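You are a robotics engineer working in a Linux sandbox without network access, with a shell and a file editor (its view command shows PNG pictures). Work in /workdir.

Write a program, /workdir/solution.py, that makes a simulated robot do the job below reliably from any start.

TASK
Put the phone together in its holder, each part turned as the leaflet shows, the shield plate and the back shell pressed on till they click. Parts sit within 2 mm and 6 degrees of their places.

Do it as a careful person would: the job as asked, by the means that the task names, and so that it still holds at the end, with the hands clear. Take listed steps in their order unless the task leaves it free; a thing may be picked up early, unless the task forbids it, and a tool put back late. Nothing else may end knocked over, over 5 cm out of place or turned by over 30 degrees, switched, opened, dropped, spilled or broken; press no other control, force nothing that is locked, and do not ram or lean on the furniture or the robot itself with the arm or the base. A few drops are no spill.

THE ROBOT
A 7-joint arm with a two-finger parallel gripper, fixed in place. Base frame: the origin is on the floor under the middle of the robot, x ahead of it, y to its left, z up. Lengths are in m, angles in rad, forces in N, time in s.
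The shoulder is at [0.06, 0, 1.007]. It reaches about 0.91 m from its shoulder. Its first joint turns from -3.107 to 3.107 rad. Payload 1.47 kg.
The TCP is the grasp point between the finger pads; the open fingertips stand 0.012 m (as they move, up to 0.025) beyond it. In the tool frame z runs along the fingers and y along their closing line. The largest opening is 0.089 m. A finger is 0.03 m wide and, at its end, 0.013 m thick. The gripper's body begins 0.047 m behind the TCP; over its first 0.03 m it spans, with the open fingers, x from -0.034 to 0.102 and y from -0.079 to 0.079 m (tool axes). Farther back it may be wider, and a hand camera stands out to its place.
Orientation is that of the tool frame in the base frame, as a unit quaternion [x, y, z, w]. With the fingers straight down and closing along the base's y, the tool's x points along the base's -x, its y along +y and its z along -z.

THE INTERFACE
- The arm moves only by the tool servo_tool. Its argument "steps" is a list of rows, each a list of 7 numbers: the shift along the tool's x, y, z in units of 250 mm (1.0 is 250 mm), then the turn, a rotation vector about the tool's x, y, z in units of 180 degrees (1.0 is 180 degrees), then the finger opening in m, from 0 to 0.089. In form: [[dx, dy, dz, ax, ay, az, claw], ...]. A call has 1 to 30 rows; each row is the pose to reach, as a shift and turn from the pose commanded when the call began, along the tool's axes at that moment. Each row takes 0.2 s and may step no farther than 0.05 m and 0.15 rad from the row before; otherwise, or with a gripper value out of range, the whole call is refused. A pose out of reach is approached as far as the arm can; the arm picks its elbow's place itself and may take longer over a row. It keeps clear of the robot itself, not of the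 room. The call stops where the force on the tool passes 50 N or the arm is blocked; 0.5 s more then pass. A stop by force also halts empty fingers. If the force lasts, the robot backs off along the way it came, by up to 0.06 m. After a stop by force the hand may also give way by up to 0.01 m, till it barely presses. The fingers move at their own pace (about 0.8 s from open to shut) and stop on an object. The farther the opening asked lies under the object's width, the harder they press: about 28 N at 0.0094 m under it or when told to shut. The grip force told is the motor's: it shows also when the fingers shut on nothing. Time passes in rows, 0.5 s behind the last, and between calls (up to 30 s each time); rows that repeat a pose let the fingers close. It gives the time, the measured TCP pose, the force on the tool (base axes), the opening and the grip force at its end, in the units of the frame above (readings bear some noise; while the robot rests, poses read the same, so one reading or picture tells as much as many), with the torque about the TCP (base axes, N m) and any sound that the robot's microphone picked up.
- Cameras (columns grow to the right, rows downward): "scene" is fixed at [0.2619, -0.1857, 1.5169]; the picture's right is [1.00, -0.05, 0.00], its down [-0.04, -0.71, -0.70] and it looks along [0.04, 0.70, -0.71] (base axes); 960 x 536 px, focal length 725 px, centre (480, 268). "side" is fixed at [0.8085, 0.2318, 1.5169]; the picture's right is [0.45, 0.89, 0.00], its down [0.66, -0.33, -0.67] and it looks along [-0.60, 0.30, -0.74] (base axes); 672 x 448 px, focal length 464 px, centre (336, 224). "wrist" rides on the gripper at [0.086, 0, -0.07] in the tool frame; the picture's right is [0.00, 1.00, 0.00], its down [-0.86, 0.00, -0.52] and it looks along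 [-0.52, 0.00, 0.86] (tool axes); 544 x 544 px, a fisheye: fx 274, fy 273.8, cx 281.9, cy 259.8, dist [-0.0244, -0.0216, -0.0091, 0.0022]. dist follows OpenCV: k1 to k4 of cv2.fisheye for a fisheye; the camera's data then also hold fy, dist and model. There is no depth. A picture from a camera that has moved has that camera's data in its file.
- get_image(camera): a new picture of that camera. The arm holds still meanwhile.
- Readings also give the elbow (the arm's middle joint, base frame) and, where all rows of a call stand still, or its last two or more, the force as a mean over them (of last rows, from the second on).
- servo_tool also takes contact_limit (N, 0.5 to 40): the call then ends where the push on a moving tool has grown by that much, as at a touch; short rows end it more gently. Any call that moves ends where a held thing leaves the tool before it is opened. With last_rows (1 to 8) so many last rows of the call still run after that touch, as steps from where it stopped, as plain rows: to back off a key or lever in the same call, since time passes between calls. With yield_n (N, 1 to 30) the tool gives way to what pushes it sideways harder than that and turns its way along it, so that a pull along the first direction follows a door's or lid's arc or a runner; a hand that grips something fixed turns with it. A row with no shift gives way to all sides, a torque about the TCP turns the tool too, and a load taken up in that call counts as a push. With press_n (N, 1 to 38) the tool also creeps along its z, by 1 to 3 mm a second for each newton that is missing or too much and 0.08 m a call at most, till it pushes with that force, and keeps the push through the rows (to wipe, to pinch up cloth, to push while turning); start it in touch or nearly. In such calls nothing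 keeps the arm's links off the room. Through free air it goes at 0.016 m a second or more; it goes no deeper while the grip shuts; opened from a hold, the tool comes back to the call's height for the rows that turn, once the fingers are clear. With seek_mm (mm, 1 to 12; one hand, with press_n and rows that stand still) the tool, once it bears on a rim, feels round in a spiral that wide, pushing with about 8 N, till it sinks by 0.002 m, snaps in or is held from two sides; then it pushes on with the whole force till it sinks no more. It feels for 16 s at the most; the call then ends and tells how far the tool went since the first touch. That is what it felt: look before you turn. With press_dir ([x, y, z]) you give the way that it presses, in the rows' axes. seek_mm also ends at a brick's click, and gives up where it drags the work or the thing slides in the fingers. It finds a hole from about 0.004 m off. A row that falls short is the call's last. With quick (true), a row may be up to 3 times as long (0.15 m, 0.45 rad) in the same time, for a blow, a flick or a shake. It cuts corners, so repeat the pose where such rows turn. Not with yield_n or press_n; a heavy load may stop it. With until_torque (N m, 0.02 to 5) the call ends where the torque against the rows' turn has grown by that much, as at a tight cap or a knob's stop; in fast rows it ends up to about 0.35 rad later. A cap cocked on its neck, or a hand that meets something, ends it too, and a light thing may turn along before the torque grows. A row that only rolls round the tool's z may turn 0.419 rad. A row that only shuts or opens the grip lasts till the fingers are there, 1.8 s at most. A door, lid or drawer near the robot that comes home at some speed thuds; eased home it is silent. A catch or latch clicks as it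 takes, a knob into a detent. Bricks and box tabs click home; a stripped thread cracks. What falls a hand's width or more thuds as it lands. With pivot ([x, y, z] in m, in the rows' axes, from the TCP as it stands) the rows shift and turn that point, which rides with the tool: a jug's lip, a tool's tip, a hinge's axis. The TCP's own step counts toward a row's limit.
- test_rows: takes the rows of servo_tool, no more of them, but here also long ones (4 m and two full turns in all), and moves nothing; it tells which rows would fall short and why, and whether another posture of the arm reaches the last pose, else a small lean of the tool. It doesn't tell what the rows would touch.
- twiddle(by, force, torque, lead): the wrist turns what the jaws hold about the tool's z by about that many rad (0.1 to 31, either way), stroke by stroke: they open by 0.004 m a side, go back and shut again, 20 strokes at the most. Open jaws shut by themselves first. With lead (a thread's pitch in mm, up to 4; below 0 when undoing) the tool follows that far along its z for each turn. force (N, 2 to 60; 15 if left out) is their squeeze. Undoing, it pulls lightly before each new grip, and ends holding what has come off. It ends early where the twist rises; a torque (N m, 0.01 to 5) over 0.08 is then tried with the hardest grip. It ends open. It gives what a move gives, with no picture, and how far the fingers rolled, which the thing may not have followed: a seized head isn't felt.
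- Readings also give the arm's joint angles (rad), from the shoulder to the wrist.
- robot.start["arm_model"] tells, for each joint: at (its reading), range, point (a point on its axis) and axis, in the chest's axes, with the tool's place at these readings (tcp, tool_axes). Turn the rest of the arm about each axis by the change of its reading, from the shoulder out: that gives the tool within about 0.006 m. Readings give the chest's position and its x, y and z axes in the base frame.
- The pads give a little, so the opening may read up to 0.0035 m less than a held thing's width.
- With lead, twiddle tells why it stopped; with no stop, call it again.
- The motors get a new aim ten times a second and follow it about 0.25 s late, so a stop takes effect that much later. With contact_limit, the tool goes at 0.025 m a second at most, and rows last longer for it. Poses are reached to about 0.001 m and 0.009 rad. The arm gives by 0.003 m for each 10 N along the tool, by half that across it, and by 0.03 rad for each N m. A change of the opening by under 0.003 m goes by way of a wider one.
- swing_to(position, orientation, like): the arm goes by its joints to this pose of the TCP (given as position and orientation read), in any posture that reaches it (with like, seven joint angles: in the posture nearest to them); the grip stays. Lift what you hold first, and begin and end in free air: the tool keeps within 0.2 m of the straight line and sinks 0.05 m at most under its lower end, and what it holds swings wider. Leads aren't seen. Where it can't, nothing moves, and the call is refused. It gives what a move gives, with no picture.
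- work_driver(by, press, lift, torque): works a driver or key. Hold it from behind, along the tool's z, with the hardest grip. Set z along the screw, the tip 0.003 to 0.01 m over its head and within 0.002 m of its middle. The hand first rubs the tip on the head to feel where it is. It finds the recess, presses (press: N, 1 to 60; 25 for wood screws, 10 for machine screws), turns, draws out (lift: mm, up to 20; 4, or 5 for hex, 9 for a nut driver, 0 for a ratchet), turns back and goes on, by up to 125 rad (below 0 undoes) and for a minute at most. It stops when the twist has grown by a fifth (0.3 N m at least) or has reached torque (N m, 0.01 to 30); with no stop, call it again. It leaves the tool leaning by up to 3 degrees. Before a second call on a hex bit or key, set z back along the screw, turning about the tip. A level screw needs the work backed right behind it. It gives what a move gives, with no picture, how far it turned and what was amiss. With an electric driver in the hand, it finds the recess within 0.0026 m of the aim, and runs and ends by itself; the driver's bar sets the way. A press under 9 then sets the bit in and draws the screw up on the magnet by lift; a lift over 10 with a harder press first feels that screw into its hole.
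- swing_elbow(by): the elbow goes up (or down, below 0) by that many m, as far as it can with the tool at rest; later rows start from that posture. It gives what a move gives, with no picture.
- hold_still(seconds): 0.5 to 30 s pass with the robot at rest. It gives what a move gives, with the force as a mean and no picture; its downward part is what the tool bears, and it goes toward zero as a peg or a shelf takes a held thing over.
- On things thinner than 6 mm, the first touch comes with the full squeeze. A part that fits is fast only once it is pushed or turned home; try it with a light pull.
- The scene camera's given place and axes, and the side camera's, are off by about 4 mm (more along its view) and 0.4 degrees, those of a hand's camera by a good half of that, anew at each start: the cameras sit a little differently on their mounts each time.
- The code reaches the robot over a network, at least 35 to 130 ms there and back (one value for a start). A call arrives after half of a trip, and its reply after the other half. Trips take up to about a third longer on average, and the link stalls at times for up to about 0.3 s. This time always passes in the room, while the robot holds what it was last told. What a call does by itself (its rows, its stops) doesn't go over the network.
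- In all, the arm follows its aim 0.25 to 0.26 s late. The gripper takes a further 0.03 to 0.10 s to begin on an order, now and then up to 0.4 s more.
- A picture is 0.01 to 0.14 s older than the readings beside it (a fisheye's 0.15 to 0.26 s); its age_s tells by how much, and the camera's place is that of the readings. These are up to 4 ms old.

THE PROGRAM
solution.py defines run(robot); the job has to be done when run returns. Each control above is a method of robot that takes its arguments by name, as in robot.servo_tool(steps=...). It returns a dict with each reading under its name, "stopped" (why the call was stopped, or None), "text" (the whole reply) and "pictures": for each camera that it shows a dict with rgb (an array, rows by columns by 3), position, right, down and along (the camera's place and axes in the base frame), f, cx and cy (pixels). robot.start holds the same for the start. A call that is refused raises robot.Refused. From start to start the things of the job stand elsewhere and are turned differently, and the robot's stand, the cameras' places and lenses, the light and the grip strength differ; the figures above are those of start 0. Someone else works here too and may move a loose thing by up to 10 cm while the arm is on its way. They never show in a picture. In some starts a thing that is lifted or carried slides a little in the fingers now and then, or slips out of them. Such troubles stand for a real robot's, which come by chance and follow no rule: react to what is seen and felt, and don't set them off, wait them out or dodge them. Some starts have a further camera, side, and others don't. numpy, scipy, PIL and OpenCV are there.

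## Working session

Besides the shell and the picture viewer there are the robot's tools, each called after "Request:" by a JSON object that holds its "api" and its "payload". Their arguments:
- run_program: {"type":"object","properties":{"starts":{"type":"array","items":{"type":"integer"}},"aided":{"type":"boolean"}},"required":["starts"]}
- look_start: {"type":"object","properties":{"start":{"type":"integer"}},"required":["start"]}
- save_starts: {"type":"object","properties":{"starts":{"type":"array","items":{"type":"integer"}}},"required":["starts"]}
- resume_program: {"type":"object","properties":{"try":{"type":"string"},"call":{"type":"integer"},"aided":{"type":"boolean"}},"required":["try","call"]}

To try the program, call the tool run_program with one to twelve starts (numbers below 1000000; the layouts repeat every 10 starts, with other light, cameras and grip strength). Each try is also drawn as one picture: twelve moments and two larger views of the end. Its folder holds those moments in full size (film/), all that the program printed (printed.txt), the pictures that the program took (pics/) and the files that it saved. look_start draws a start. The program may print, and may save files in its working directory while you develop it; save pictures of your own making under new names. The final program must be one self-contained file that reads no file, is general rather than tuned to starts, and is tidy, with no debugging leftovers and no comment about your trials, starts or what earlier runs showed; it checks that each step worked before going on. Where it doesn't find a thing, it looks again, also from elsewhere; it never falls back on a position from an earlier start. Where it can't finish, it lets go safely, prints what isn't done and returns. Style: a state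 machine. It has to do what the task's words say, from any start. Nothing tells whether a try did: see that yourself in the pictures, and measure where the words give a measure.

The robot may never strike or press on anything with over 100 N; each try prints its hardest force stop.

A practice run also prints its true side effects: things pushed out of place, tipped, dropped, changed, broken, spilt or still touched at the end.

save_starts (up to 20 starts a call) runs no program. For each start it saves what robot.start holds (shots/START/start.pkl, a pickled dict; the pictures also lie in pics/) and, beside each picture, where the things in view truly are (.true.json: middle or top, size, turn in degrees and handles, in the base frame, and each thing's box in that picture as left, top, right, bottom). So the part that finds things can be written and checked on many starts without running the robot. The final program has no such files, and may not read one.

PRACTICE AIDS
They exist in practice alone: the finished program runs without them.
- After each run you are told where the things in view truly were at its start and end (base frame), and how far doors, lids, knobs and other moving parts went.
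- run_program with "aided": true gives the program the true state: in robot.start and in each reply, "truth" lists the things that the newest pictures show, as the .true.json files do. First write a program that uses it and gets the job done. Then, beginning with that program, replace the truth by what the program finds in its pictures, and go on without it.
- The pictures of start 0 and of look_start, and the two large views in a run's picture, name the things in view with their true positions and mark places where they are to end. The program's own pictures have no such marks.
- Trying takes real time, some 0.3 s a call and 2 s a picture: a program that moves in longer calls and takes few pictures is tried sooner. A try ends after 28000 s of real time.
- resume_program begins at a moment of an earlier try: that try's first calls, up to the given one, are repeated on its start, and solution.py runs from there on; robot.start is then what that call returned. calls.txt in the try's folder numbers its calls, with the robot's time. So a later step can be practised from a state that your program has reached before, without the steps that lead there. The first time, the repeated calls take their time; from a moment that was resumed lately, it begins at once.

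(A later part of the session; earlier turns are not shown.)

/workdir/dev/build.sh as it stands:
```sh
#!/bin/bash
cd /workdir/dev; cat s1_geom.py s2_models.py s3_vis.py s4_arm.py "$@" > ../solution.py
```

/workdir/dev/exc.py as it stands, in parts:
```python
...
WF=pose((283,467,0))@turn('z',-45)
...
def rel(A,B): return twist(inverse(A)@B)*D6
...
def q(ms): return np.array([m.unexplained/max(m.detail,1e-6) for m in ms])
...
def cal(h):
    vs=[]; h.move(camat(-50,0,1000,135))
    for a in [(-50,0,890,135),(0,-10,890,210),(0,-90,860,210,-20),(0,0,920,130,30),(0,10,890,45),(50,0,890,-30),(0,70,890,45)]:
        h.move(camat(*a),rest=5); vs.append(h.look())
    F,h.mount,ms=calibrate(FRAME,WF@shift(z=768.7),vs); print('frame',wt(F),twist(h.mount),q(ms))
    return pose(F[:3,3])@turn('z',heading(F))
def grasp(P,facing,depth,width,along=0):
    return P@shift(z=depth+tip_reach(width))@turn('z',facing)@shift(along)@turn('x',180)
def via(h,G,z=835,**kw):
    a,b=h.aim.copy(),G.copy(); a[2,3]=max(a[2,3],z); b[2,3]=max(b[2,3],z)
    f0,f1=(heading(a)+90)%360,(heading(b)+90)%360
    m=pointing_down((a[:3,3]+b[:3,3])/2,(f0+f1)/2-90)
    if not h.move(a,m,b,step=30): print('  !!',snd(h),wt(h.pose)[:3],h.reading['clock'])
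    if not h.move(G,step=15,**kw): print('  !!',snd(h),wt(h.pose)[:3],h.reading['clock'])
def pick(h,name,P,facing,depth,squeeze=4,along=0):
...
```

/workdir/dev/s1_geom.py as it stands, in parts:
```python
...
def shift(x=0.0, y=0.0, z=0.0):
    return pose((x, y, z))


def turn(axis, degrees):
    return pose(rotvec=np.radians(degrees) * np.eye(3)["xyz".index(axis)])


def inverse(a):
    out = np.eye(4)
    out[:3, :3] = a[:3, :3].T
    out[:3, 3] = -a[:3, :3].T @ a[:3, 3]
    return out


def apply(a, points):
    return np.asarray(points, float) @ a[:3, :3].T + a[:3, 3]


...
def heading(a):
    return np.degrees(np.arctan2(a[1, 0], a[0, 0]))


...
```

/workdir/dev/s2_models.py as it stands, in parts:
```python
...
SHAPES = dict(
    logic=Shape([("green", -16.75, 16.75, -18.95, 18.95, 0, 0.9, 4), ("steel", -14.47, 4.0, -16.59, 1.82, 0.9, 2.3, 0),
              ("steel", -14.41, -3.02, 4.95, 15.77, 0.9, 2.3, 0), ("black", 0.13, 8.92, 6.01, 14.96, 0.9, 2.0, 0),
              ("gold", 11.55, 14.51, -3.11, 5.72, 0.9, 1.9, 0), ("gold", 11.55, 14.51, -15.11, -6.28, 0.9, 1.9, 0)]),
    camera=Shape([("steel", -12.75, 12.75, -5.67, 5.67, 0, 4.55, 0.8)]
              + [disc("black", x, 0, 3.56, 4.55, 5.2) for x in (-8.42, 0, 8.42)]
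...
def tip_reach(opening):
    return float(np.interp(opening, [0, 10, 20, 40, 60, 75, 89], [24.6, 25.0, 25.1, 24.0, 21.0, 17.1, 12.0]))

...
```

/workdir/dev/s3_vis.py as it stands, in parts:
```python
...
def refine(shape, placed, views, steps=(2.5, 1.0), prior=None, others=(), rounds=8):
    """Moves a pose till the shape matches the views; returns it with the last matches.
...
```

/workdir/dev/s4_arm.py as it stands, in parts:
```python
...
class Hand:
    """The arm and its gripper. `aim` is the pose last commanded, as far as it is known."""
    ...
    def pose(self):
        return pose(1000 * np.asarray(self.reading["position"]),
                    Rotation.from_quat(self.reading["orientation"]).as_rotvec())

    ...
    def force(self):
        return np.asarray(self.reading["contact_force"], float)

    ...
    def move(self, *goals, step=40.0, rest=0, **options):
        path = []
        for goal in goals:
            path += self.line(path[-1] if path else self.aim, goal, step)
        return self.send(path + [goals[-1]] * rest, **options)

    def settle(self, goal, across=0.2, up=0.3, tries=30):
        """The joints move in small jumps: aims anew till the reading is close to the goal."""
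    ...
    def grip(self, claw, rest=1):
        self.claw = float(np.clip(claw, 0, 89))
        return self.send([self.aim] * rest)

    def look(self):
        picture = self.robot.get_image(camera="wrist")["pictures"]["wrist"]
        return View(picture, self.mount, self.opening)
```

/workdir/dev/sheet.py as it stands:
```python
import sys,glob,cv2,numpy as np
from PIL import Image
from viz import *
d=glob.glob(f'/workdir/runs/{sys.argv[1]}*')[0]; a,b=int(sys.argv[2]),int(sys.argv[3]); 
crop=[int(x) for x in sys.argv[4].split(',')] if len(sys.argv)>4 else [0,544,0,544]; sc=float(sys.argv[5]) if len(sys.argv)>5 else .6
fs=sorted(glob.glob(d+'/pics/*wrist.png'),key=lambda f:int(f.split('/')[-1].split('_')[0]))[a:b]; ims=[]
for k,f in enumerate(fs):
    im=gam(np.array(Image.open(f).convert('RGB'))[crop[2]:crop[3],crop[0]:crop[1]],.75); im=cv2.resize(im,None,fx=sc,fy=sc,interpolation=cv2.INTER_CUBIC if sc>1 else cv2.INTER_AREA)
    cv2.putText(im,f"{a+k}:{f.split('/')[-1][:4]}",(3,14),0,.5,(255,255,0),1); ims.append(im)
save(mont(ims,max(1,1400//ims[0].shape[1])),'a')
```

Request:
{"api": "run_program", "payload": {"starts": [12,22,32,42]}}

```text
start 12: the program ran to its end; ended at 277 s after 244 calls; force stops 0; side effects: none; picture: runs/014_start12/film.png
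truly, at the start (base frame, m): logic board middle [0.134, 0.672, 0.755], turned -45.0 degrees; camera block middle [0.131, 0.603, 0.748], turned -73.0 degrees; port board middle [0.082, 0.62, 0.755], turned -45.0 degrees; coin motor middle [0.094, 0.578, 0.747], turned -44.0 degrees; small loudspeaker middle [0.143, 0.56, 0.755], turned -45.0 degrees; pouch cell middle [0.346, 0.234, 0.756], turned -48.0 degrees; sim carrier middle [0.057, 0.545, 0.746], turned -47.0 degrees; shield plate middle [0.403, 0.307, 0.755], turned -53.0 degrees; back shell middle [0.473, 0.359, 0.756], turned -45.0 degrees; empty phone frame middle [0.283, 0.467, 0.772], turned -45.0 degrees; leaflet middle [0.396, 0.708, 0.873], turned -47.0 degrees
truly, at the end (base frame, m): logic board middle [0.245, 0.494, 0.774], turned -45.0 degrees; camera block middle [0.265, 0.513, 0.774], turned -45.0 degrees; port board middle [0.314, 0.425, 0.772], turned -46.0 degrees; coin motor middle [0.091, 0.576, 0.747], turned -43.0 degrees; small loudspeaker middle [0.14, 0.563, 0.755], turned -45.0 degrees; pouch cell middle [0.287, 0.462, 0.773], turned -45.0 degrees; sim carrier middle [0.057, 0.545, 0.746], turned -47.0 degrees; shield plate middle [0.403, 0.307, 0.755], turned -53.0 degrees; back shell middle [0.473, 0.359, 0.756], turned -45.0 degrees; empty phone frame middle [0.282, 0.467, 0.772], turned -45.0 degrees; leaflet middle [0.396, 0.708, 0.873], turned -47.0 degrees; sticky notes middle [0.756, 0.516, 0.745], turned -28.0 degrees
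.05] [0.85]
 release at [-0.2   0.01  5.4  -0.95  0.84 -0.04] True 1 [ 0.  -0.9  0.4]
 released [-0.1   0.14 -0.09 -0.15 -0.06 -0.32] ['mean force: [0.1, -0.17, -0.19]']
 RESULT camera [ 1.86 -0.12 -2.51 -1.31 -1.56  0.69] [0.26]
port at [-250.05  -33.28  753.71    0.3     0.15    0.33] [0.32]
 before [ 0.41 -0.19  0.   -0.04  0.11  0.05] [ 0.9 -0.4  0.4] 27.099999999999998
 gripped [-0.3  -0.2   0.2   0.27  0.24  0.05] [-0.2 -0.3 -0.2] 20.2 15.2 ['mean force: [-0.14, 0.2, 0.07]']
 lifted 150.1 20.2 15.0 [-0.1  -1.21  0.    0.2   0.65  0.78] [0.39] ['mean force: [0.08, 0.0, 0.1]']
 hover: hand [-0.05 -0.4  -0.01  0.49 -0.22  0.04] [0.59] frame [ 0.02 -0.45 -0.12  0.02 -0.15  0.49] [0.65]
 release at [ 0.26 -0.01  6.92  0.35  0.1  -0.18] True 11 [-0.2  0.4 -0.3]
 released [ 0.1   0.08 -0.04 -0.32 -0.13  0.18] ['mean force: [0.25, 0.06, -0.02]']
 RESULT port [ 0.25 -0.35  0.51  1.13  1.35 -1.41] [0.58]
motor at [-211.97  -55.6   744.2    -0.23    0.59    3.81] [0.18]
 before [-0.35  0.21 -0.1   0.   -0.   -0.08] [0.3 0.  0.1] 16.299999999999997
 gripped [ 0.4   0.76 -2.2  -0.04 -0.11  0.5 ] [ 0.3  0.1 -0.1] 6.5 0.0 ['mean force: [0.12, -0.24, 0.75]', 'stopped in row 4: the held thing left the tool; the commanded pose is now the measured one']
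 lifted 198.2 6.5 0.1 [-0.68  0.73 -0.02 -0.25 -0.22  0.25] [0.76] ['mean force: [-0.05, 0.09, 0.18]']
LOST motor
speaker at [-164.97  -33.38  753.94    0.25    0.08    0.23] [0.1]
 before [-0.13 -0.06  0.1  -0.11 -0.04  0.09] [ 0.4 -0.4  0.4] 27.3
 gripped [-0.28  0.36 -1.5   0.04 -0.11  0.09] [-0.4  0.1  0.7] 16.2 0.4 ['mean force: [0.51, -0.72, 1.71]', 'stopped in row 2: the held thing left the tool; the commanded pose is now the measured one']
 lifted 218.7 16.2 0.0 [ 1.42 -2.19 -0.06  2.56 -0.66  4.58] [1.47] ['mean force: [-0.08, 0.0, 0.05]']
LOST speaker
cell at [ 209.14 -120.25  754.23   -0.61    0.75   -3.18] [0.4]
 before [ 0.13  0.18  0.13  0.37 -0.29  0.12] [-0.9 -0.2  0. ] 59.0
 gripped [ 0.19  0.11  0.13  0.37 -0.29  0.12] [ 0.4  0.7 -0.2] 51.9 17.3 ['mean force: [0.06, -0.07, 0.09]']
 lifted 242.1 51.9 16.9 [ 0.15 -0.09  0.24 -0.79  0.46 -0.13] [0.47] ['mean force: [-0.55, -0.29, -0.29]']
 hover: hand [-0.53  0.11  0.24  0.38  0.33  0.22] [0.46] frame [-0.03  0.29 -0.16 -0.15 -0.11  0.11] [0.86]
 release at [-0.13  0.25  6.06  0.33  1.27  0.36] True 19 [2.  2.  2.6]
 released [ 0.53 -0.53  0.21 -0.21  0.09 -0.35] ['mean force: [0.72, 0.34, 0.38]']
 RESULT cell [-3.4  -0.93  6.57  5.1   1.86  2.37] [0.74]

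start 22: the program ran to its end; ended at 310 s after 277 calls; force stops 0; side effects: none; picture: runs/014_start22/film.png
truly, at the start (base frame, m): logic board middle [0.134, 0.672, 0.755], turned -45.0 degrees; camera block middle [0.131, 0.603, 0.748], turned -73.0 degrees; port board middle [0.082, 0.62, 0.755], turned -45.0 degrees; coin motor middle [0.094, 0.578, 0.747], turned -44.0 degrees; small loudspeaker middle [0.143, 0.56, 0.755], turned -45.0 degrees; pouch cell middle [0.346, 0.234, 0.756], turned -48.0 degrees; sim carrier middle [0.057, 0.545, 0.746], turned -47.0 degrees; shield plate middle [0.403, 0.307, 0.755], turned -53.0 degrees; back shell middle [0.473, 0.359, 0.756], turned -45.0 degrees; empty phone frame middle [0.283, 0.467, 0.772], turned -45.0 degrees
truly, at the end (base frame, m): logic board middle [0.246, 0.494, 0.774], turned -45.0 degrees; camera block middle [0.266, 0.513, 0.774], turned -45.0 degrees; port board middle [0.315, 0.425, 0.772], turned -45.0 degrees; coin motor middle [0.333, 0.444, 0.774], turned 3.0 degrees; small loudspeaker middle [0.315, 0.425, 0.774], turned -45.0 degrees; pouch cell middle [0.288, 0.462, 0.773], turned -45.0 degrees; sim carrier middle [0.057, 0.545, 0.746], turned -47.0 degrees; shield plate middle [0.403, 0.307, 0.755], turned -53.0 degrees; back shell middle [0.473, 0.359, 0.756], turned -45.0 degrees; empty phone frame middle [0.283, 0.467, 0.772], turned -45.0 degrees; leaflet middle [0.396, 0.708, 0.873], turned -47.0 degrees; sticky notes middle [0.756, 0.516, 0.745], turned -28.0 degrees
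0.08]']
 lifted 138.8 20.0 9.2 [ 0.39  0.09 -0.03  1.69  0.65  0.73] [0.47] ['mean force: [0.04, 0.08, -0.01]']
 hover: hand [ 0.1  -0.43 -0.02  0.15  0.79  1.87] [0.68] frame [ 0.35  0.03 -0.13  0.02 -0.28  0.32] [0.68]
 release at [-0.09  0.12  6.18  1.8   1.54  0.05] True 9 [ 0.6 -0.6  0.1]
 released [ 0.19 -0.38  0.14 -0.11 -0.04 -0.09] ['mean force: [-0.15, -0.11, 0.0]']
 RESULT port [0.49 2.92 4.78 3.21 0.38 1.12] [0.63]
motor at [-211.5   -55.27  743.99   -0.23    0.67  -22.01] [0.21]
 before [ 0.4  -0.11  0.2   0.13 -0.22  0.15] [-0.1 -1.  -0.5] 16.299999999999997
 gripped [ 0.26 -0.28  0.2   0.13 -0.22  0.15] [0.1 0.1 0.1] 10.4 12.0 ['mean force: [0.03, -0.14, -0.02]']
 lifted 190.2 10.4 12.3 [-0.24 -0.38 -0.06  0.46  2.46  2.5 ] [0.19] ['mean force: [-0.03, 0.0, 0.04]']
 hover: hand [-0.05  0.2  -0.04 -1.79 -0.36 -3.78] [0.29] frame [ 0.54  0.46  0.2  -0.05  0.19 -0.14] [0.72]
 release at [-0.23  0.02  4.58 -1.32  1.94 -0.03] True 14 [-0.3  0.7  0.9]
 released [ 0.28  0.06 -0.23  0.06 -0.15  0.  ] ['mean force: [-0.02, 0.03, 0.03]']
 RESULT motor [  0.58  -0.37  -1.28  -0.01  -1.91 -52.57] [0.2]
speaker at [-165.15  -33.06  754.07    0.36    0.04    0.12] [0.12]
 before [ 0.1   0.25 -0.1   0.11  0.04 -0.06] [ 0.9  1.4 -0.5] 27.3
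 gripped [ 0.03  0.18 -0.1   0.11  0.04 -0.06] [ 0.8 -0.5  0.6] 19.900000000000002 9.9 ['mean force: [0.06, 0.04, -0.06]']
 lifted 233.4 19.900000000000002 10.3 [ 0.23 -0.02 -0.01  0.57 -0.71 -0.33] [0.24] ['mean force: [0.11, -0.14, 0.09]']
 hover: hand [ 0.22 -0.03  0.01 -0.17 -0.03  0.09] [0.28] frame [ 0.56 -0.13 -0.05  0.02 -0.25  0.1 ] [0.67]
 release at [ 0.37 -0.06  4.32  0.68 -0.99 -0.03] True 11 [0.6 0.  0. ]
 released [-0.64  1.02 -0.16 -0.39  0.33  0.03] ['mean force: [-0.08, 0.06, 0.13]']
 RESULT speaker [-0.29 -0.42  0.77 -8.63  7.38  0.24] [0.67]
cell at [ 208.99 -119.95  754.58   -0.42    0.53   -3.16] [0.46]
 before [ 0.32 -0.07 -0.07  0.21 -0.09 -0.37] [-0.3  0.5  0.4] 58.8
 gripped [ 0.32 -0.07 -0.17  0.21 -0.09 -0.26] [0.3 0.5 0.1] 52.5 10.2 ['mean force: [-0.1, -0.01, 0.19]']
 lifted 272.2 52.5 10.2 [ 0.47  0.09  0.14 -0.66  0.26 -0.09] [0.46] ['mean force: [-0.1, -0.01, -0.28]']
 hover: hand [ 0.17  0.17 -0.2   0.1  -0.07  0.03] [0.49] frame [-0.21  0.23 -0.43 -0.01  0.28  0.36] [0.93]
 release at [-0.   -0.45  5.45 -0.45 -0.04  0.09] True 20 [-0.6 -2.   1.3]
 released [ 0.54  1.02 -0.51  0.11 -0.04 -0.09] ['mean force: [-0.11, -0.41, 0.43]']
 RESULT cell [ 0.32 -0.09  0.35 -0.78  0.02 -0.53] [0.53]

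start 32: the program ran to its end; ended at 321 s after 299 calls; force stops 1, the hardest at 50 N; side effects: none; picture: runs/014_start32/film.png
truly, at the start (base frame, m): logic board middle [0.134, 0.672, 0.755], turned -45.0 degrees; camera block middle [0.131, 0.603, 0.748], turned -73.0 degrees; port board middle [0.082, 0.62, 0.755], turned -45.0 degrees; coin motor middle [0.094, 0.578, 0.747], turned -44.0 degrees; small loudspeaker middle [0.143, 0.56, 0.755], turned -45.0 degrees; pouch cell middle [0.346, 0.234, 0.756], turned -48.0 degrees; sim carrier middle [0.057, 0.545, 0.746], turned -47.0 degrees; shield plate middle [0.403, 0.307, 0.755], turned -53.0 degrees; back shell middle [0.473, 0.359, 0.756], turned -45.0 degrees; empty phone frame middle [0.283, 0.467, 0.772], turned -45.0 degrees; leaflet middle [0.396, 0.708, 0.873], turned -47.0 degrees
truly, at the end (base frame, m): logic board middle [0.246, 0.493, 0.774], turned -45.0 degrees; camera block middle [0.265, 0.512, 0.774], turned -45.0 degrees; port board middle [0.314, 0.425, 0.772], turned -45.0 degrees; coin motor middle [0.097, 0.581, 0.747], turned -41.0 degrees; small loudspeaker middle [0.314, 0.425, 0.774], turned -45.0 degrees; pouch cell middle [0.287, 0.462, 0.773], turned -45.0 degrees; sim carrier middle [0.057, 0.545, 0.746], turned -47.0 degrees; shield plate middle [0.403, 0.307, 0.755], turned -53.0 degrees; back shell middle [0.473, 0.359, 0.756], turned -45.0 degrees; empty phone frame middle [0.283, 0.467, 0.772], turned -45.0 degrees; leaflet middle [0.396, 0.708, 0.873], turned -47.0 degrees; sticky notes middle [0.756, 0.516, 0.745], turned -28.0 degrees
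.75] [0.46] ['mean force: [-0.29, -0.01, -0.23]']
 hover: hand [ 0.01 -0.21 -0.02  0.23 -1.09  0.41] [0.82] frame [ 0.39  0.16 -0.37  0.02 -0.22  0.09] [0.63]
 release at [ 0.02  0.12  6.4   1.74 -2.98  0.21] True 18 [ 2.7 -2.7  0.8]
 released [ 0.24  0.22  0.12 -0.11 -0.04 -0.27] ['mean force: [0.18, -0.26, -0.02]']
 RESULT port [-0.84  3.6   6.56  3.55 -3.54  1.52] [0.57]
motor at [-211.92  -55.43  744.21   -0.44    0.75   -2.32] [0.26]
 before [-0.63  0.02 -0.1   0.    0.   -0.04] [ 0.4 -0.2 -0.5] 17.0
 gripped [ 0.27 -0.52 -0.5   0.    0.   -0.04] [ 0.3 -0.3  2.4] 9.9 18.0 ['mean force: [0.12, -0.01, 1.53]']
 lifted 215.7 4.8999999999999995 0.1 [-2.04  3.01 -0.12 -0.57 -1.76 -1.82] [0.23] ['stops so far: 1, the hardest at 50 N', 'stopped in row 2: the force on the tool passed its limit at 50 N (the readings are from after the stop); the commanded pose is now the measured one']
LOST motor
speaker at [-164.85  -33.06  753.83    0.43    0.19    0.11] [0.14]
 before [-0.31  0.1  -0.    0.04 -0.11  0.09] [ 0.  -0.4  0. ] 26.5
 gripped [-0.24  0.03 -0.    0.04 -0.11  0.09] [ 0.4 -1.3  0.1] 20.1 13.2 ['mean force: [-0.06, -0.09, 0.21]', 'stops so far: 1, the hardest at 50 N']
 lifted 235.8 20.1 13.6 [ 0.04  0.15 -0.03  1.1  -0.57 -0.22] [0.28] ['mean force: [-0.14, 0.18, -0.09]', 'stops so far: 1, the hardest at 50 N']
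 hover: hand [ 0.1  -0.03  0.01  0.16  0.21 -0.22] [0.39] frame [-0.22 -0.48 -0.24  0.06 -0.25  0.01] [0.64]
 release at [ 0.23  0.28  4.71  1.47 -0.34 -0.26] True 15 [0.8 0.3 2.7]
 released [-0.78 -0.31  0.81 -0.19  0.17 -0.21] ['mean force: [-0.02, 0.03, 0.73]', 'stops so far: 1, the hardest at 50 N']
 RESULT speaker [ 0.48  1.58  2.28 -0.09  2.33 -0.31] [0.5]
cell at [ 209.34 -119.96  754.04   -0.65    0.61   -3.26] [0.4]
 before [-0.38  0.2   0.03  0.35  0.22  0.15] [-0.2  0.   0.3] 58.4
 gripped [-0.25  0.05 -0.37  0.35  0.22  0.15] [ 0.3 -0.8 -0.2] 51.8 16.0 ['mean force: [-0.14, 0.06, 0.17]', 'stops so far: 1, the hardest at 50 N']
 lifted 276.9 51.8 16.7 [ 0.34 -0.09 -0.05 -0.45  0.34 -0.35] [0.45] ['mean force: [-0.37, -0.19, -0.29]', 'stops so far: 1, the hardest at 50 N']
 hover: hand [-0.57 -0.03  0.8   0.74  0.33  0.43] [0.51] frame [ 0.04 -0.44 -0.67 -0.1   0.13 -0.23] [0.94]
 release at [ 0.08 -0.15  6.82  0.78  0.22  0.1 ] False 23 [ 0.  -1.5  5. ]
 released [-0.19 -0.3  -1.23  0.11 -0.04 -0.21] ['mean force: [-0.03, -0.01, 0.14]', 'stops so far: 1, the hardest at 50 N']
 RESULT cell [ 0.21  0.1   0.79 -0.26 -0.24  0.14] [0.56]

start 42: the program ran to its end; ended at 369 s after 342 calls; force stops 0; side effects: none; picture: runs/014_start42/film.png
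truly, at the start (base frame, m): logic board middle [0.134, 0.672, 0.755], turned -45.0 degrees; camera block middle [0.131, 0.603, 0.748], turned -73.0 degrees; port board middle [0.082, 0.62, 0.755], turned -45.0 degrees; coin motor middle [0.094, 0.578, 0.747], turned -44.0 degrees; small loudspeaker middle [0.143, 0.56, 0.755], turned -45.0 degrees; pouch cell middle [0.346, 0.234, 0.756], turned -48.0 degrees; sim carrier middle [0.057, 0.545, 0.746], turned -47.0 degrees; shield plate middle [0.403, 0.307, 0.755], turned -53.0 degrees; back shell middle [0.473, 0.359, 0.756], turned -45.0 degrees; empty phone frame middle [0.283, 0.467, 0.772], turned -45.0 degrees; leaflet middle [0.396, 0.708, 0.873], turned -47.0 degrees
truly, at the end (base frame, m): logic board middle [0.246, 0.495, 0.774], turned -45.0 degrees; camera block middle [0.266, 0.513, 0.774], turned -46.0 degrees; port board middle [0.315, 0.426, 0.772], turned -46.0 degrees; coin motor middle [0.333, 0.444, 0.774], turned -28.0 degrees; small loudspeaker middle [0.314, 0.425, 0.774], turned -44.0 degrees; pouch cell middle [0.288, 0.462, 0.773], turned -45.0 degrees; sim carrier middle [0.057, 0.545, 0.746], turned -47.0 degrees; shield plate middle [0.403, 0.307, 0.755], turned -53.0 degrees; back shell middle [0.473, 0.359, 0.756], turned -45.0 degrees; empty phone frame middle [0.283, 0.467, 0.772], turned -45.0 degrees; leaflet middle [0.396, 0.708, 0.873], turned -47.0 degrees; sticky notes middle [0.756, 0.516, 0.745], turned -28.0 degrees
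 -0.02, 0.11]']
 lifted 145.1 19.900000000000002 15.3 [-0.09  0.37 -0.02  1.91  0.98  1.11] [0.54] ['mean force: [-0.19, 0.12, 0.13]']
 hover: hand [ 0.16 -0.28 -0.04  0.71 -0.14  0.28] [0.81] frame [ 0.06 -0.46 -0.32  0.1  -0.17  0.32] [0.64]
 release at [-0.    0.06  7.78  2.44  0.77 -0.12] True 22 [ 0.2  0.1 -0.4]
 released [ 0.01 -0.03 -0.57 -0.24  0.28  0.1 ] ['mean force: [0.15, -0.02, -0.1]']
 RESULT port [ 0.09  1.59  2.55  0.68 -0.98 -0.48] [0.46]
motor at [-211.5   -55.4   744.58   -0.18    0.26  -10.33] [0.26]
 before [-0.06  0.12 -0.1  -0.05 -0.1   0.31] [0.2 0.1 0.5] 16.299999999999997
 gripped [-0.19 -0.22 -0.2  -0.05 -0.1  -0.3 ] [-0.2  0.2  0.6] 10.5 17.1 ['mean force: [0.03, -0.02, 0.35]']
 lifted 202.5 10.5 17.3 [ 0.04 -0.04 -0.06  0.19  2.5  -3.34] [0.22] ['mean force: [0.17, -0.1, -0.13]']
 hover: hand [-0.15 -0.3  -0.01 -1.57 -0.29 -3.96] [0.29] frame [-0.1   0.09 -0.2  -0.08  0.06 -0.11] [0.74]
 release at [-0.19 -0.25  4.63 -1.61  2.44  0.18] True 12 [0.8 0.4 0.7]
 released [ 0.1  -0.23 -0.35 -0.07  0.15  0.31] ['mean force: [0.05, 0.28, -0.21]']
 RESULT motor [ -1.59  -0.55   1.81  -0.29   3.89 -34.66] [0.22]
speaker at [-165.01  -33.4   754.31    0.35    0.51    0.27] [0.13]
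 before [ 0.02 -0.17  0.1   0.12  0.3  -0.01] [1.1 0.4 0.1] 27.2
 gripped [ 0.31 -0.17  0.2   0.21  0.09 -0.01] [-0.3  0.5  0.6] 20.1 15.7 ['mean force: [-0.13, 0.02, 0.19]']
 lifted 250.1 20.1 16.7 [ 0.18  0.23 -0.01  0.79 -0.63  0.14] [0.31] ['mean force: [-0.13, 0.31, -0.03]']
 hover: hand [-0.27  0.06 -0.    0.02 -0.39 -0.19] [0.41] frame [ 0.1  -0.31 -0.28  0.14 -0.16  0.12] [0.66]
 release at [ 0.09  0.15  4.24  0.6  -1.33  0.04] True 23 [ 0.3  0.3 -0.5]
 released [-0.58  0.39  0.62 -0.11 -0.04 -0.03] ['mean force: [0.05, 0.02, 0.23]']
 RESULT speaker [ 0.19  0.26  1.69 -3.3  -0.75  0.87] [0.55]
cell at [ 209.07 -119.85  754.79   -0.17    0.97   -3.16] [0.42]
 before [ 0.14  0.27  0.13 -0.3  -0.12 -0.01] [ 0.2 -0.6 -0.1] 58.1
 gripped [ 0.14  0.27 -0.07 -0.3  -0.12 -0.01] [ 0.5 -0.5  0. ] 52.5 16.4 ['mean force: [0.05, 0.0, 0.09]']
 lifted 320.2 52.5 16.1 [ 0.24  0.34  0.22 -0.69  0.43  0.11] [0.44] ['mean force: [0.3, 0.09, -0.23]']
 hover: hand [-0.53  0.36  0.73  0.41  0.22  0.19] [0.49] frame [ 0.03  0.27 -0.95 -0.13  0.3  -0.05] [0.99]
 release at [-0.53  0.19  6.71 -0.59  0.79 -0.01] True 20 [-1.5  0.5  2.3]
 released [-0.54  0.18  1.07 -0.3  -0.12  0.01] ['mean force: [-0.16, -0.09, 0.07]']
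 RESULT cell [-0.16 -0.54  2.78 -1.46 -2.21 -0.78] [0.66]
```

```bash
cd /workdir; awk '$2>188 && $2<200' runs/014_start12/calls.txt; awk '$2>208 && $2<218' runs/014_start32/calls.txt; cd dev; python sheet.py 014_start12 18 26 200,360,230,390 2.1
```

```text
164 188.4 s servo_tool
165 189.2 s servo_tool
166 190.0 s servo_tool
167 190.7 s servo_tool
168 191.5 s servo_tool
169 192.3 s servo_tool
170 193.0 s servo_tool
171 193.8 s servo_tool
172 194.6 s servo_tool
173 196.3 s servo_tool
174 198.2 s servo_tool
175 198.3 s get_image
188 208.1 s servo_tool
189 208.8 s servo_tool
190 209.6 s servo_tool
191 210.3 s servo_tool
192 211.1 s servo_tool
193 211.8 s servo_tool
194 212.6 s servo_tool
195 213.3 s servo_tool
196 214.9 s servo_tool
197 215.7 s servo_tool
198 215.8 s get_image
```

View /workdir/v/a.png

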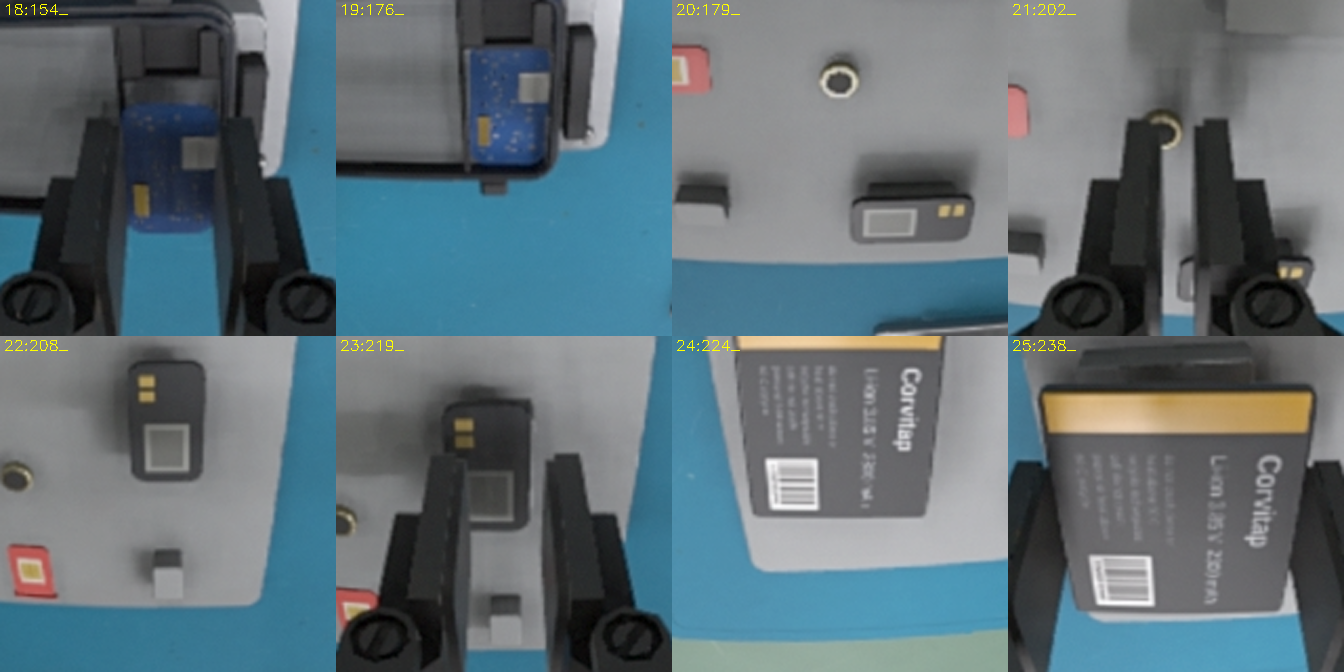

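```bash
cd /workdir/dev; cat > ex12.py <<'EOF'
def run(robot):
    h=Hand(robot); F=cal(h); rng=np.random.default_rng(int(abs(h.mount[0,3])*1e4))
    for name,(u,v,z,y),facing,depths in [('motor',(-212,-55,744.7,0),180,(0,.5,1,1.5)),('speaker',(-165,-33,753.7,0),90,(-1.5,-1,-.5,0,.5)),('port',(-250,-34,753.7,0),90,(-1.5,-1,-.5,0,0.3))]:
        P=WF@shift(u,v,z)@turn('z',y); sh=SHAPES[name]; w=sh.size[1 if facing%180==0 else 0]
        for depth in depths:
          for sq in (1.5,3,6):
            G=grasp(P,facing,depth,w); h.claw=w+30
            (via if np.linalg.norm(h.aim[:2,3]-G[:2,3])>30 else Hand.move)(h,shift(z=20)@G,rest=4); v=h.look()
            P,ms=refine(sh,P,[v],prior=(P,[5,5,.05,.01,.01,.3]))
            if q(ms)[0]>.6: print('lost sight',name,q(ms)); break
            P=pose([*P[:2,3],z])@turn('z',heading(P) if name!='motor' else -45)
            G=grasp(P,facing,depth,w); h.claw=w+6
            h.move(shift(z=2)@G,step=6); h.move(G,step=1); h.settle(G,.6,.2,8)
            z0=h.pose[2,3]; f0=h.force[2]; h.grip(w-sq,3); a=(h.opening-w,h.reading['grasp_force'],h.pose[2,3]-z0,h.force[2]); G=h.aim
            h.move(shift(z=3)@G,rest=5); b=(h.opening-w,h.reading['grasp_force']); h.move(shift(z=.5)@G,step=1); h.grip(w+6,2)
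            print(name,'depth %.2f'%(z0-tip_reach(w)-z),'sq',sq,'f0',f0,np.array(a),np.array(b),'OK' if b[1]>2 else 'FAIL')
          else: continue
          break
EOF
./build.sh exc.py ex12.py
```

```text
(no output)
```

Request:
{"api": "run_program", "payload": {"starts": [12,32]}}

```text
start 12: the program ran to its end; ended at 617 s after 563 calls; force stops 0; side effects: none; picture: runs/015_start12/film.png
truly, at the start (base frame, m): logic board middle [0.134, 0.672, 0.755], turned -45.0 degrees; camera block middle [0.131, 0.603, 0.748], turned -73.0 degrees; port board middle [0.082, 0.62, 0.755], turned -45.0 degrees; coin motor middle [0.094, 0.578, 0.747], turned -44.0 degrees; small loudspeaker middle [0.143, 0.56, 0.755], turned -45.0 degrees; pouch cell middle [0.346, 0.234, 0.756], turned -48.0 degrees; sim carrier middle [0.057, 0.545, 0.746], turned -47.0 degrees; shield plate middle [0.403, 0.307, 0.755], turned -53.0 degrees; back shell middle [0.473, 0.359, 0.756], turned -45.0 degrees; empty phone frame middle [0.283, 0.467, 0.772], turned -45.0 degrees; leaflet middle [0.396, 0.708, 0.873], turned -47.0 degrees
truly, at the end (base frame, m): logic board middle [0.134, 0.672, 0.755], turned -45.0 degrees; camera block middle [0.131, 0.603, 0.748], turned -73.0 degrees; port board middle [0.085, 0.616, 0.755], turned -44.0 degrees; coin motor middle [0.093, 0.58, 0.747], turned -34.0 degrees; small loudspeaker middle [0.158, 0.55, 0.746], turned -44.0 degrees; pouch cell middle [0.346, 0.234, 0.756], turned -48.0 degrees; sim carrier middle [0.057, 0.545, 0.746], turned -47.0 degrees; shield plate middle [0.403, 0.307, 0.755], turned -53.0 degrees; back shell middle [0.473, 0.359, 0.756], turned -45.0 degrees; empty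 phone frame middle [0.283, 0.467, 0.772], turned -45.0 degrees; leaflet middle [0.396, 0.708, 0.873], turned -47.0 degrees; black box file middle [0.226, 0.99, 0.92], turned -45.0 degrees
K
motor depth 0.40 sq 6 f0 0.8 [ 0.3 13.2  0.  -0.4] [ 0.3 13.1] OK
motor depth 0.80 sq 1.5 f0 0.2 [ 0.4 12.3  0.  -0.5] [ 0.4 12.9] OK
motor depth 1.00 sq 3 f0 0.0 [ 0.7 14.  -0.1 -0.2] [ 0.7 13.7] OK
motor depth 1.00 sq 6 f0 0.1 [ 0.6 16.6 -0.1  0.1] [ 0.6 16.4] OK
motor depth 1.40 sq 1.5 f0 0.4 [-1.9  0.1  2.2  2.7] [-1.9  0.1] FAIL
motor depth 1.30 sq 3 f0 1.1 [ 0.5 15.   0.  -0.3] [ 0.5 15.2] OK
motor depth 1.50 sq 6 f0 -0.4 [ 0.4 15.5  0.2  0.2] [ 0.4 15.4] OK
speaker depth -1.40 sq 1.5 f0 0.7 [ 0.2  7.  -0.3 -0.5] [0.2 7.5] OK
speaker depth -1.50 sq 3 f0 0.4 [ 0.  12.1  0.1  0.3] [ 0.  12.3] OK
speaker depth -0.60 sq 6 f0 0.0 [ 0.  26.2 -0.1  2.3] [ 0.  26.2] OK
speaker depth -1.00 sq 1.5 f0 -0.3 [ 0.1  4.4 -0.1 -0.1] [0.1 4.2] OK
speaker depth -1.50 sq 3 f0 -0.3 [ 0.2 12.8  0.  -0.9] [ 0.2 12.5] OK
speaker depth -1.20 sq 6 f0 0.4 [ 0.2 26.3  0.1  0.1] [ 0.2 26.2] OK
speaker depth -0.40 sq 1.5 f0 -0.5 [ 0.   4.5  0.2 -1. ] [0.  4.2] OK
speaker depth -0.70 sq 3 f0 0.0 [ 0.1 12.7  0.1 -0.1] [ 0.1 12.6] OK
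speaker depth -0.40 sq 6 f0 0.0 [ 0.5 26.   0.   0.7] [-0.1 26. ] OK
speaker depth 0.20 sq 1.5 f0 0.9 [-0.2  4.8  0.3  0.3] [-0.2  4.3] OK
speaker depth 0.10 sq 3 f0 -0.7 [ 0.2 12.   0.2 -1. ] [ 0.2 12.4] OK
speaker depth -0.20 sq 6 f0 -0.6 [ 0.3 25.9  0.1  0.2] [ 0.3 26. ] OK
speaker depth 0.30 sq 1.5 f0 0.5 [0.2 4.5 0.3 0.4] [0.2 4.2] OK
speaker depth -0.10 sq 3 f0 0.8 [ 0.  12.9  0.3  0.2] [ 0. 12.] OK
speaker depth 0.60 sq 6 f0 0.1 [-6.2  0.  -0.1 -0.1] [-6.2  0.1] FAIL
port depth -1.90 sq 1.5 f0 -0.3 [-0.3  7.8  0.  -0.9] [-0.3  7.3] OK
port depth -1.70 sq 3 f0 -0.2 [ 0.4 10.5 -0.1  0. ] [ 0.4 10. ] OK
port depth -1.60 sq 6 f0 -0.2 [-0.2 25.6  0.3 -0.2] [-0.2 25.8] OK
port depth -1.10 sq 1.5 f0 0.1 [-0.1  4.6  0.  -1.1] [-0.1  4.3] OK
port depth -1.10 sq 3 f0 0.0 [ 0.6 12.7 -0.1  0.5] [ 0.3 12.3] OK
port depth -0.70 sq 6 f0 -0.1 [ 0.3 26.4 -0.2 -1. ] [ 0.3 25.6] OK
port depth 0.00 sq 1.5 f0 0.0 [ 0.2  3.6 -0.3  0.4] [0.2 4.1] OK
port depth -0.30 sq 3 f0 0.7 [ 0.2 12.3  0.  -0.2] [ 0.2 12.2] OK
port depth -0.30 sq 6 f0 -0.4 [ 0.2 25.4  0.1  1.3] [ 0.2 26.3] OK
port depth -0.20 sq 1.5 f0 -0.8 [-0.1  4.5  0.2  1.5] [-0.1  4.6] OK
port depth 0.40 sq 3 f0 -0.6 [0.1 9.2 0.1 0.7] [0.1 9.7] OK
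port depth 0.50 sq 6 f0 0.0 [ 0.  17.   0.   0.2] [ 0.  16.7] OK
port depth 0.90 sq 1.5 f0 -1.2 [-0.4  1.3 -0.1  0.2] [-0.4  2. ] FAIL
port depth -0.30 sq 3 f0 1.3 [ 0.1  9.6 -0.2  0.3] [0.1 9.9] OK
port depth 1.00 sq 6 f0 0.2 [-0.9 16.9 -0.1 -0.3] [-0.9 17.1] OK

start 32: the program ran to its end; ended at 569 s after 518 calls; force stops 0; side effects: none; picture: runs/015_start32/film.png
truly, at the start (base frame, m): logic board middle [0.134, 0.672, 0.755], turned -45.0 degrees; camera block middle [0.131, 0.603, 0.748], turned -73.0 degrees; port board middle [0.082, 0.62, 0.755], turned -45.0 degrees; coin motor middle [0.094, 0.578, 0.747], turned -44.0 degrees; small loudspeaker middle [0.143, 0.56, 0.755], turned -45.0 degrees; pouch cell middle [0.346, 0.234, 0.756], turned -48.0 degrees; sim carrier middle [0.057, 0.545, 0.746], turned -47.0 degrees; shield plate middle [0.403, 0.307, 0.755], turned -53.0 degrees; back shell middle [0.473, 0.359, 0.756], turned -45.0 degrees; empty phone frame middle [0.283, 0.467, 0.772], turned -45.0 degrees; leaflet middle [0.396, 0.708, 0.873], turned -47.0 degrees
truly, at the end (base frame, m): logic board middle [0.134, 0.672, 0.755], turned -45.0 degrees; camera block middle [0.131, 0.603, 0.748], turned -73.0 degrees; port board middle [0.084, 0.619, 0.755], turned -42.0 degrees; coin motor middle [0.096, 0.577, 0.747], turned -40.0 degrees; small loudspeaker middle [0.143, 0.561, 0.755], turned -42.0 degrees; pouch cell middle [0.346, 0.234, 0.756], turned -48.0 degrees; sim carrier middle [0.057, 0.545, 0.746], turned -47.0 degrees; shield plate middle [0.403, 0.307, 0.755], turned -53.0 degrees; back shell middle [0.473, 0.359, 0.756], turned -45.0 degrees; empty phone frame middle [0.283, 0.467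, 0.772], turned -45.0 degrees; leaflet middle [0.396, 0.708, 0.873], turned -47.0 degrees; black box file middle [0.226, 0.99, 0.92], turned -45.0 degrees
] [ 0.3 14.2] OK
motor depth 0.50 sq 6 f0 3.8 [ 0.4 21.9 -0.1  3.3] [ 0.4 22. ] OK
motor depth 0.80 sq 1.5 f0 -0.4 [ 0.5  4.2  0.  -0.7] [0.5 4.1] OK
motor depth 0.90 sq 3 f0 0.3 [ 0.4 10.4  0.1  0.4] [ 0.4 10.1] OK
motor depth 0.80 sq 6 f0 0.9 [ 0.5 23.3  0.  -0.1] [ 0.5 23.9] OK
motor depth 1.60 sq 1.5 f0 0.7 [ 0.7  4.3 -0.2  0.2] [0.7 4.4] OK
motor depth 1.40 sq 3 f0 0.1 [ 0.3 14.7  0.   1.1] [ 0.3 15.3] OK
motor depth 1.20 sq 6 f0 -0.1 [ 0.8 23.   0.2  0.2] [ 0.8 22.4] OK
speaker depth -1.40 sq 1.5 f0 0.4 [0.3 4.8 0.3 1.7] [0.3 4.6] OK
speaker depth -1.40 sq 3 f0 -0.4 [-0.2 11.1  0.  -0.2] [-0.2 10.8] OK
speaker depth -1.40 sq 6 f0 -0.6 [ 0.1 21.8  0.   0.4] [ 0.1 21.1] OK
speaker depth -1.00 sq 1.5 f0 0.7 [0.  4.8 0.  0.2] [0.  4.4] OK
speaker depth -0.90 sq 3 f0 0.3 [ 0.2 10.7  0.1 -0.2] [ 0.2 10.7] OK
speaker depth -1.20 sq 6 f0 0.2 [ 0.2 21.9 -0.2 -0.3] [ 0.2 21.6] OK
speaker depth -0.40 sq 1.5 f0 -0.3 [ 0.1  4.5 -0.1  0.8] [0.1 4.1] OK
speaker depth -0.40 sq 3 f0 0.2 [ 0.3 11.1  0.   1. ] [ 0.3 11.1] OK
speaker depth -0.80 sq 6 f0 -0.2 [ 0.2 21.7  0.2 -0.2] [ 0.2 21.2] OK
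speaker depth 0.20 sq 1.5 f0 -0.9 [ 0.1  4.2 -0.5 -0.5] [0.1 4.3] OK
speaker depth 0.30 sq 3 f0 -0.2 [ 0.5 10.6  0.  -0.5] [ 0.1 10.6] OK
speaker depth 0.10 sq 6 f0 0.9 [ 0.1 22.  -0.1  0.4] [ 0.1 21.9] OK
speaker depth 1.30 sq 1.5 f0 -0.1 [-0.4  1.6  0.5  3.8] [-1.4  0. ] FAIL
speaker depth 0.60 sq 3 f0 -0.3 [-2.7  2.2  2.   3.3] [-3.7  0. ] FAIL
speaker depth 0.30 sq 6 f0 0.1 [-7.1  0.   2.5 -1.1] [-6.  0.] FAIL
port depth -1.80 sq 1.5 f0 -0.6 [ 0.   4.7 -0.1  0. ] [0.  4.7] OK
port depth -1.30 sq 3 f0 0.1 [ 0.1 10.6 -0.2 -0.2] [ 0.1 10.7] OK
port depth -1.30 sq 6 f0 -0.1 [ 0.1 21.2  0.2  0.2] [ 0.1 21. ] OK
port depth -1.10 sq 1.5 f0 0.5 [ 0.   4.2  0.2 -0.5] [0. 5.] OK
port depth -0.80 sq 3 f0 0.5 [-0.3 10.4 -0.3  0.7] [-0.3 10.7] OK
port depth -1.00 sq 6 f0 0.3 [ 0.4 21.8  0.  -0.4] [ 0.4 21.5] OK
port depth -1.00 sq 1.5 f0 0.4 [-0.1  4.1  0.1  1.1] [-0.1  4.6] OK
port depth -0.70 sq 3 f0 0.0 [-0.3 10.5  0.4 -0.3] [-0.3 10.4] OK
port depth -0.40 sq 6 f0 0.0 [ 0.  21.8  0.1 -0.8] [ 0.  22.1] OK
port depth -0.20 sq 1.5 f0 0.6 [0.2 4.1 0.3 1. ] [0.2 3.3] OK
port depth 0.10 sq 3 f0 -0.1 [ 0.  11.1 -0.2  0. ] [ 0.  10.7] OK
port depth -0.20 sq 6 f0 0.1 [ 0.1 16.8  0.2  0.4] [ 0.1 16.7] OK
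port depth 0.40 sq 1.5 f0 0.7 [ 0.   6.3 -0.3 -0.2] [0.  5.6] OK
port depth 0.10 sq 3 f0 1.1 [ 0.3  7.9  0.2 -0.3] [0.3 8.4] OK
port depth 0.10 sq 6 f0 -0.3 [ 0.  16.2  0.2  0.7] [ 0.  16.5] OK
```

```bash
cd /workdir/dev; cat > ex13.py <<'EOF'
def run(robot):
    h=Hand(robot); F=cal(h)
    for name,(u,v,z,y),facing,depth in [('logic',(-250,40,754,0),180,-6),('port',(-250,-34,754,0),90,-6),('cell',(209,-120,754,-3),180,-6)]:
        P=WF@shift(u,v,z)@turn('z',y); sh=SHAPES[name]
        H=pick(h,name,P,facing,depth); G=h.aim.copy()
        for k in range(4):
            B=G.copy(); B[:3,3]=apply(WF,[0,-120,810])
            via(h,B if k%2==0 else G,rest=5); v=h.look()
            T,ms=refine(sh,h.pose@H,[v],(3,1.5,1.)); print(k,h.reading['clock'],h.opening,h.reading['grasp_force'],rel(H,inverse(h.pose)@T),q(ms))
            if h.reading['grasp_force']<3: break
        else:
            h.move(shift(z=-11)@G,step=3)
        h.grip(89,3)
EOF
./build.sh exc.py ex13.py
```

```text
(no output)
```

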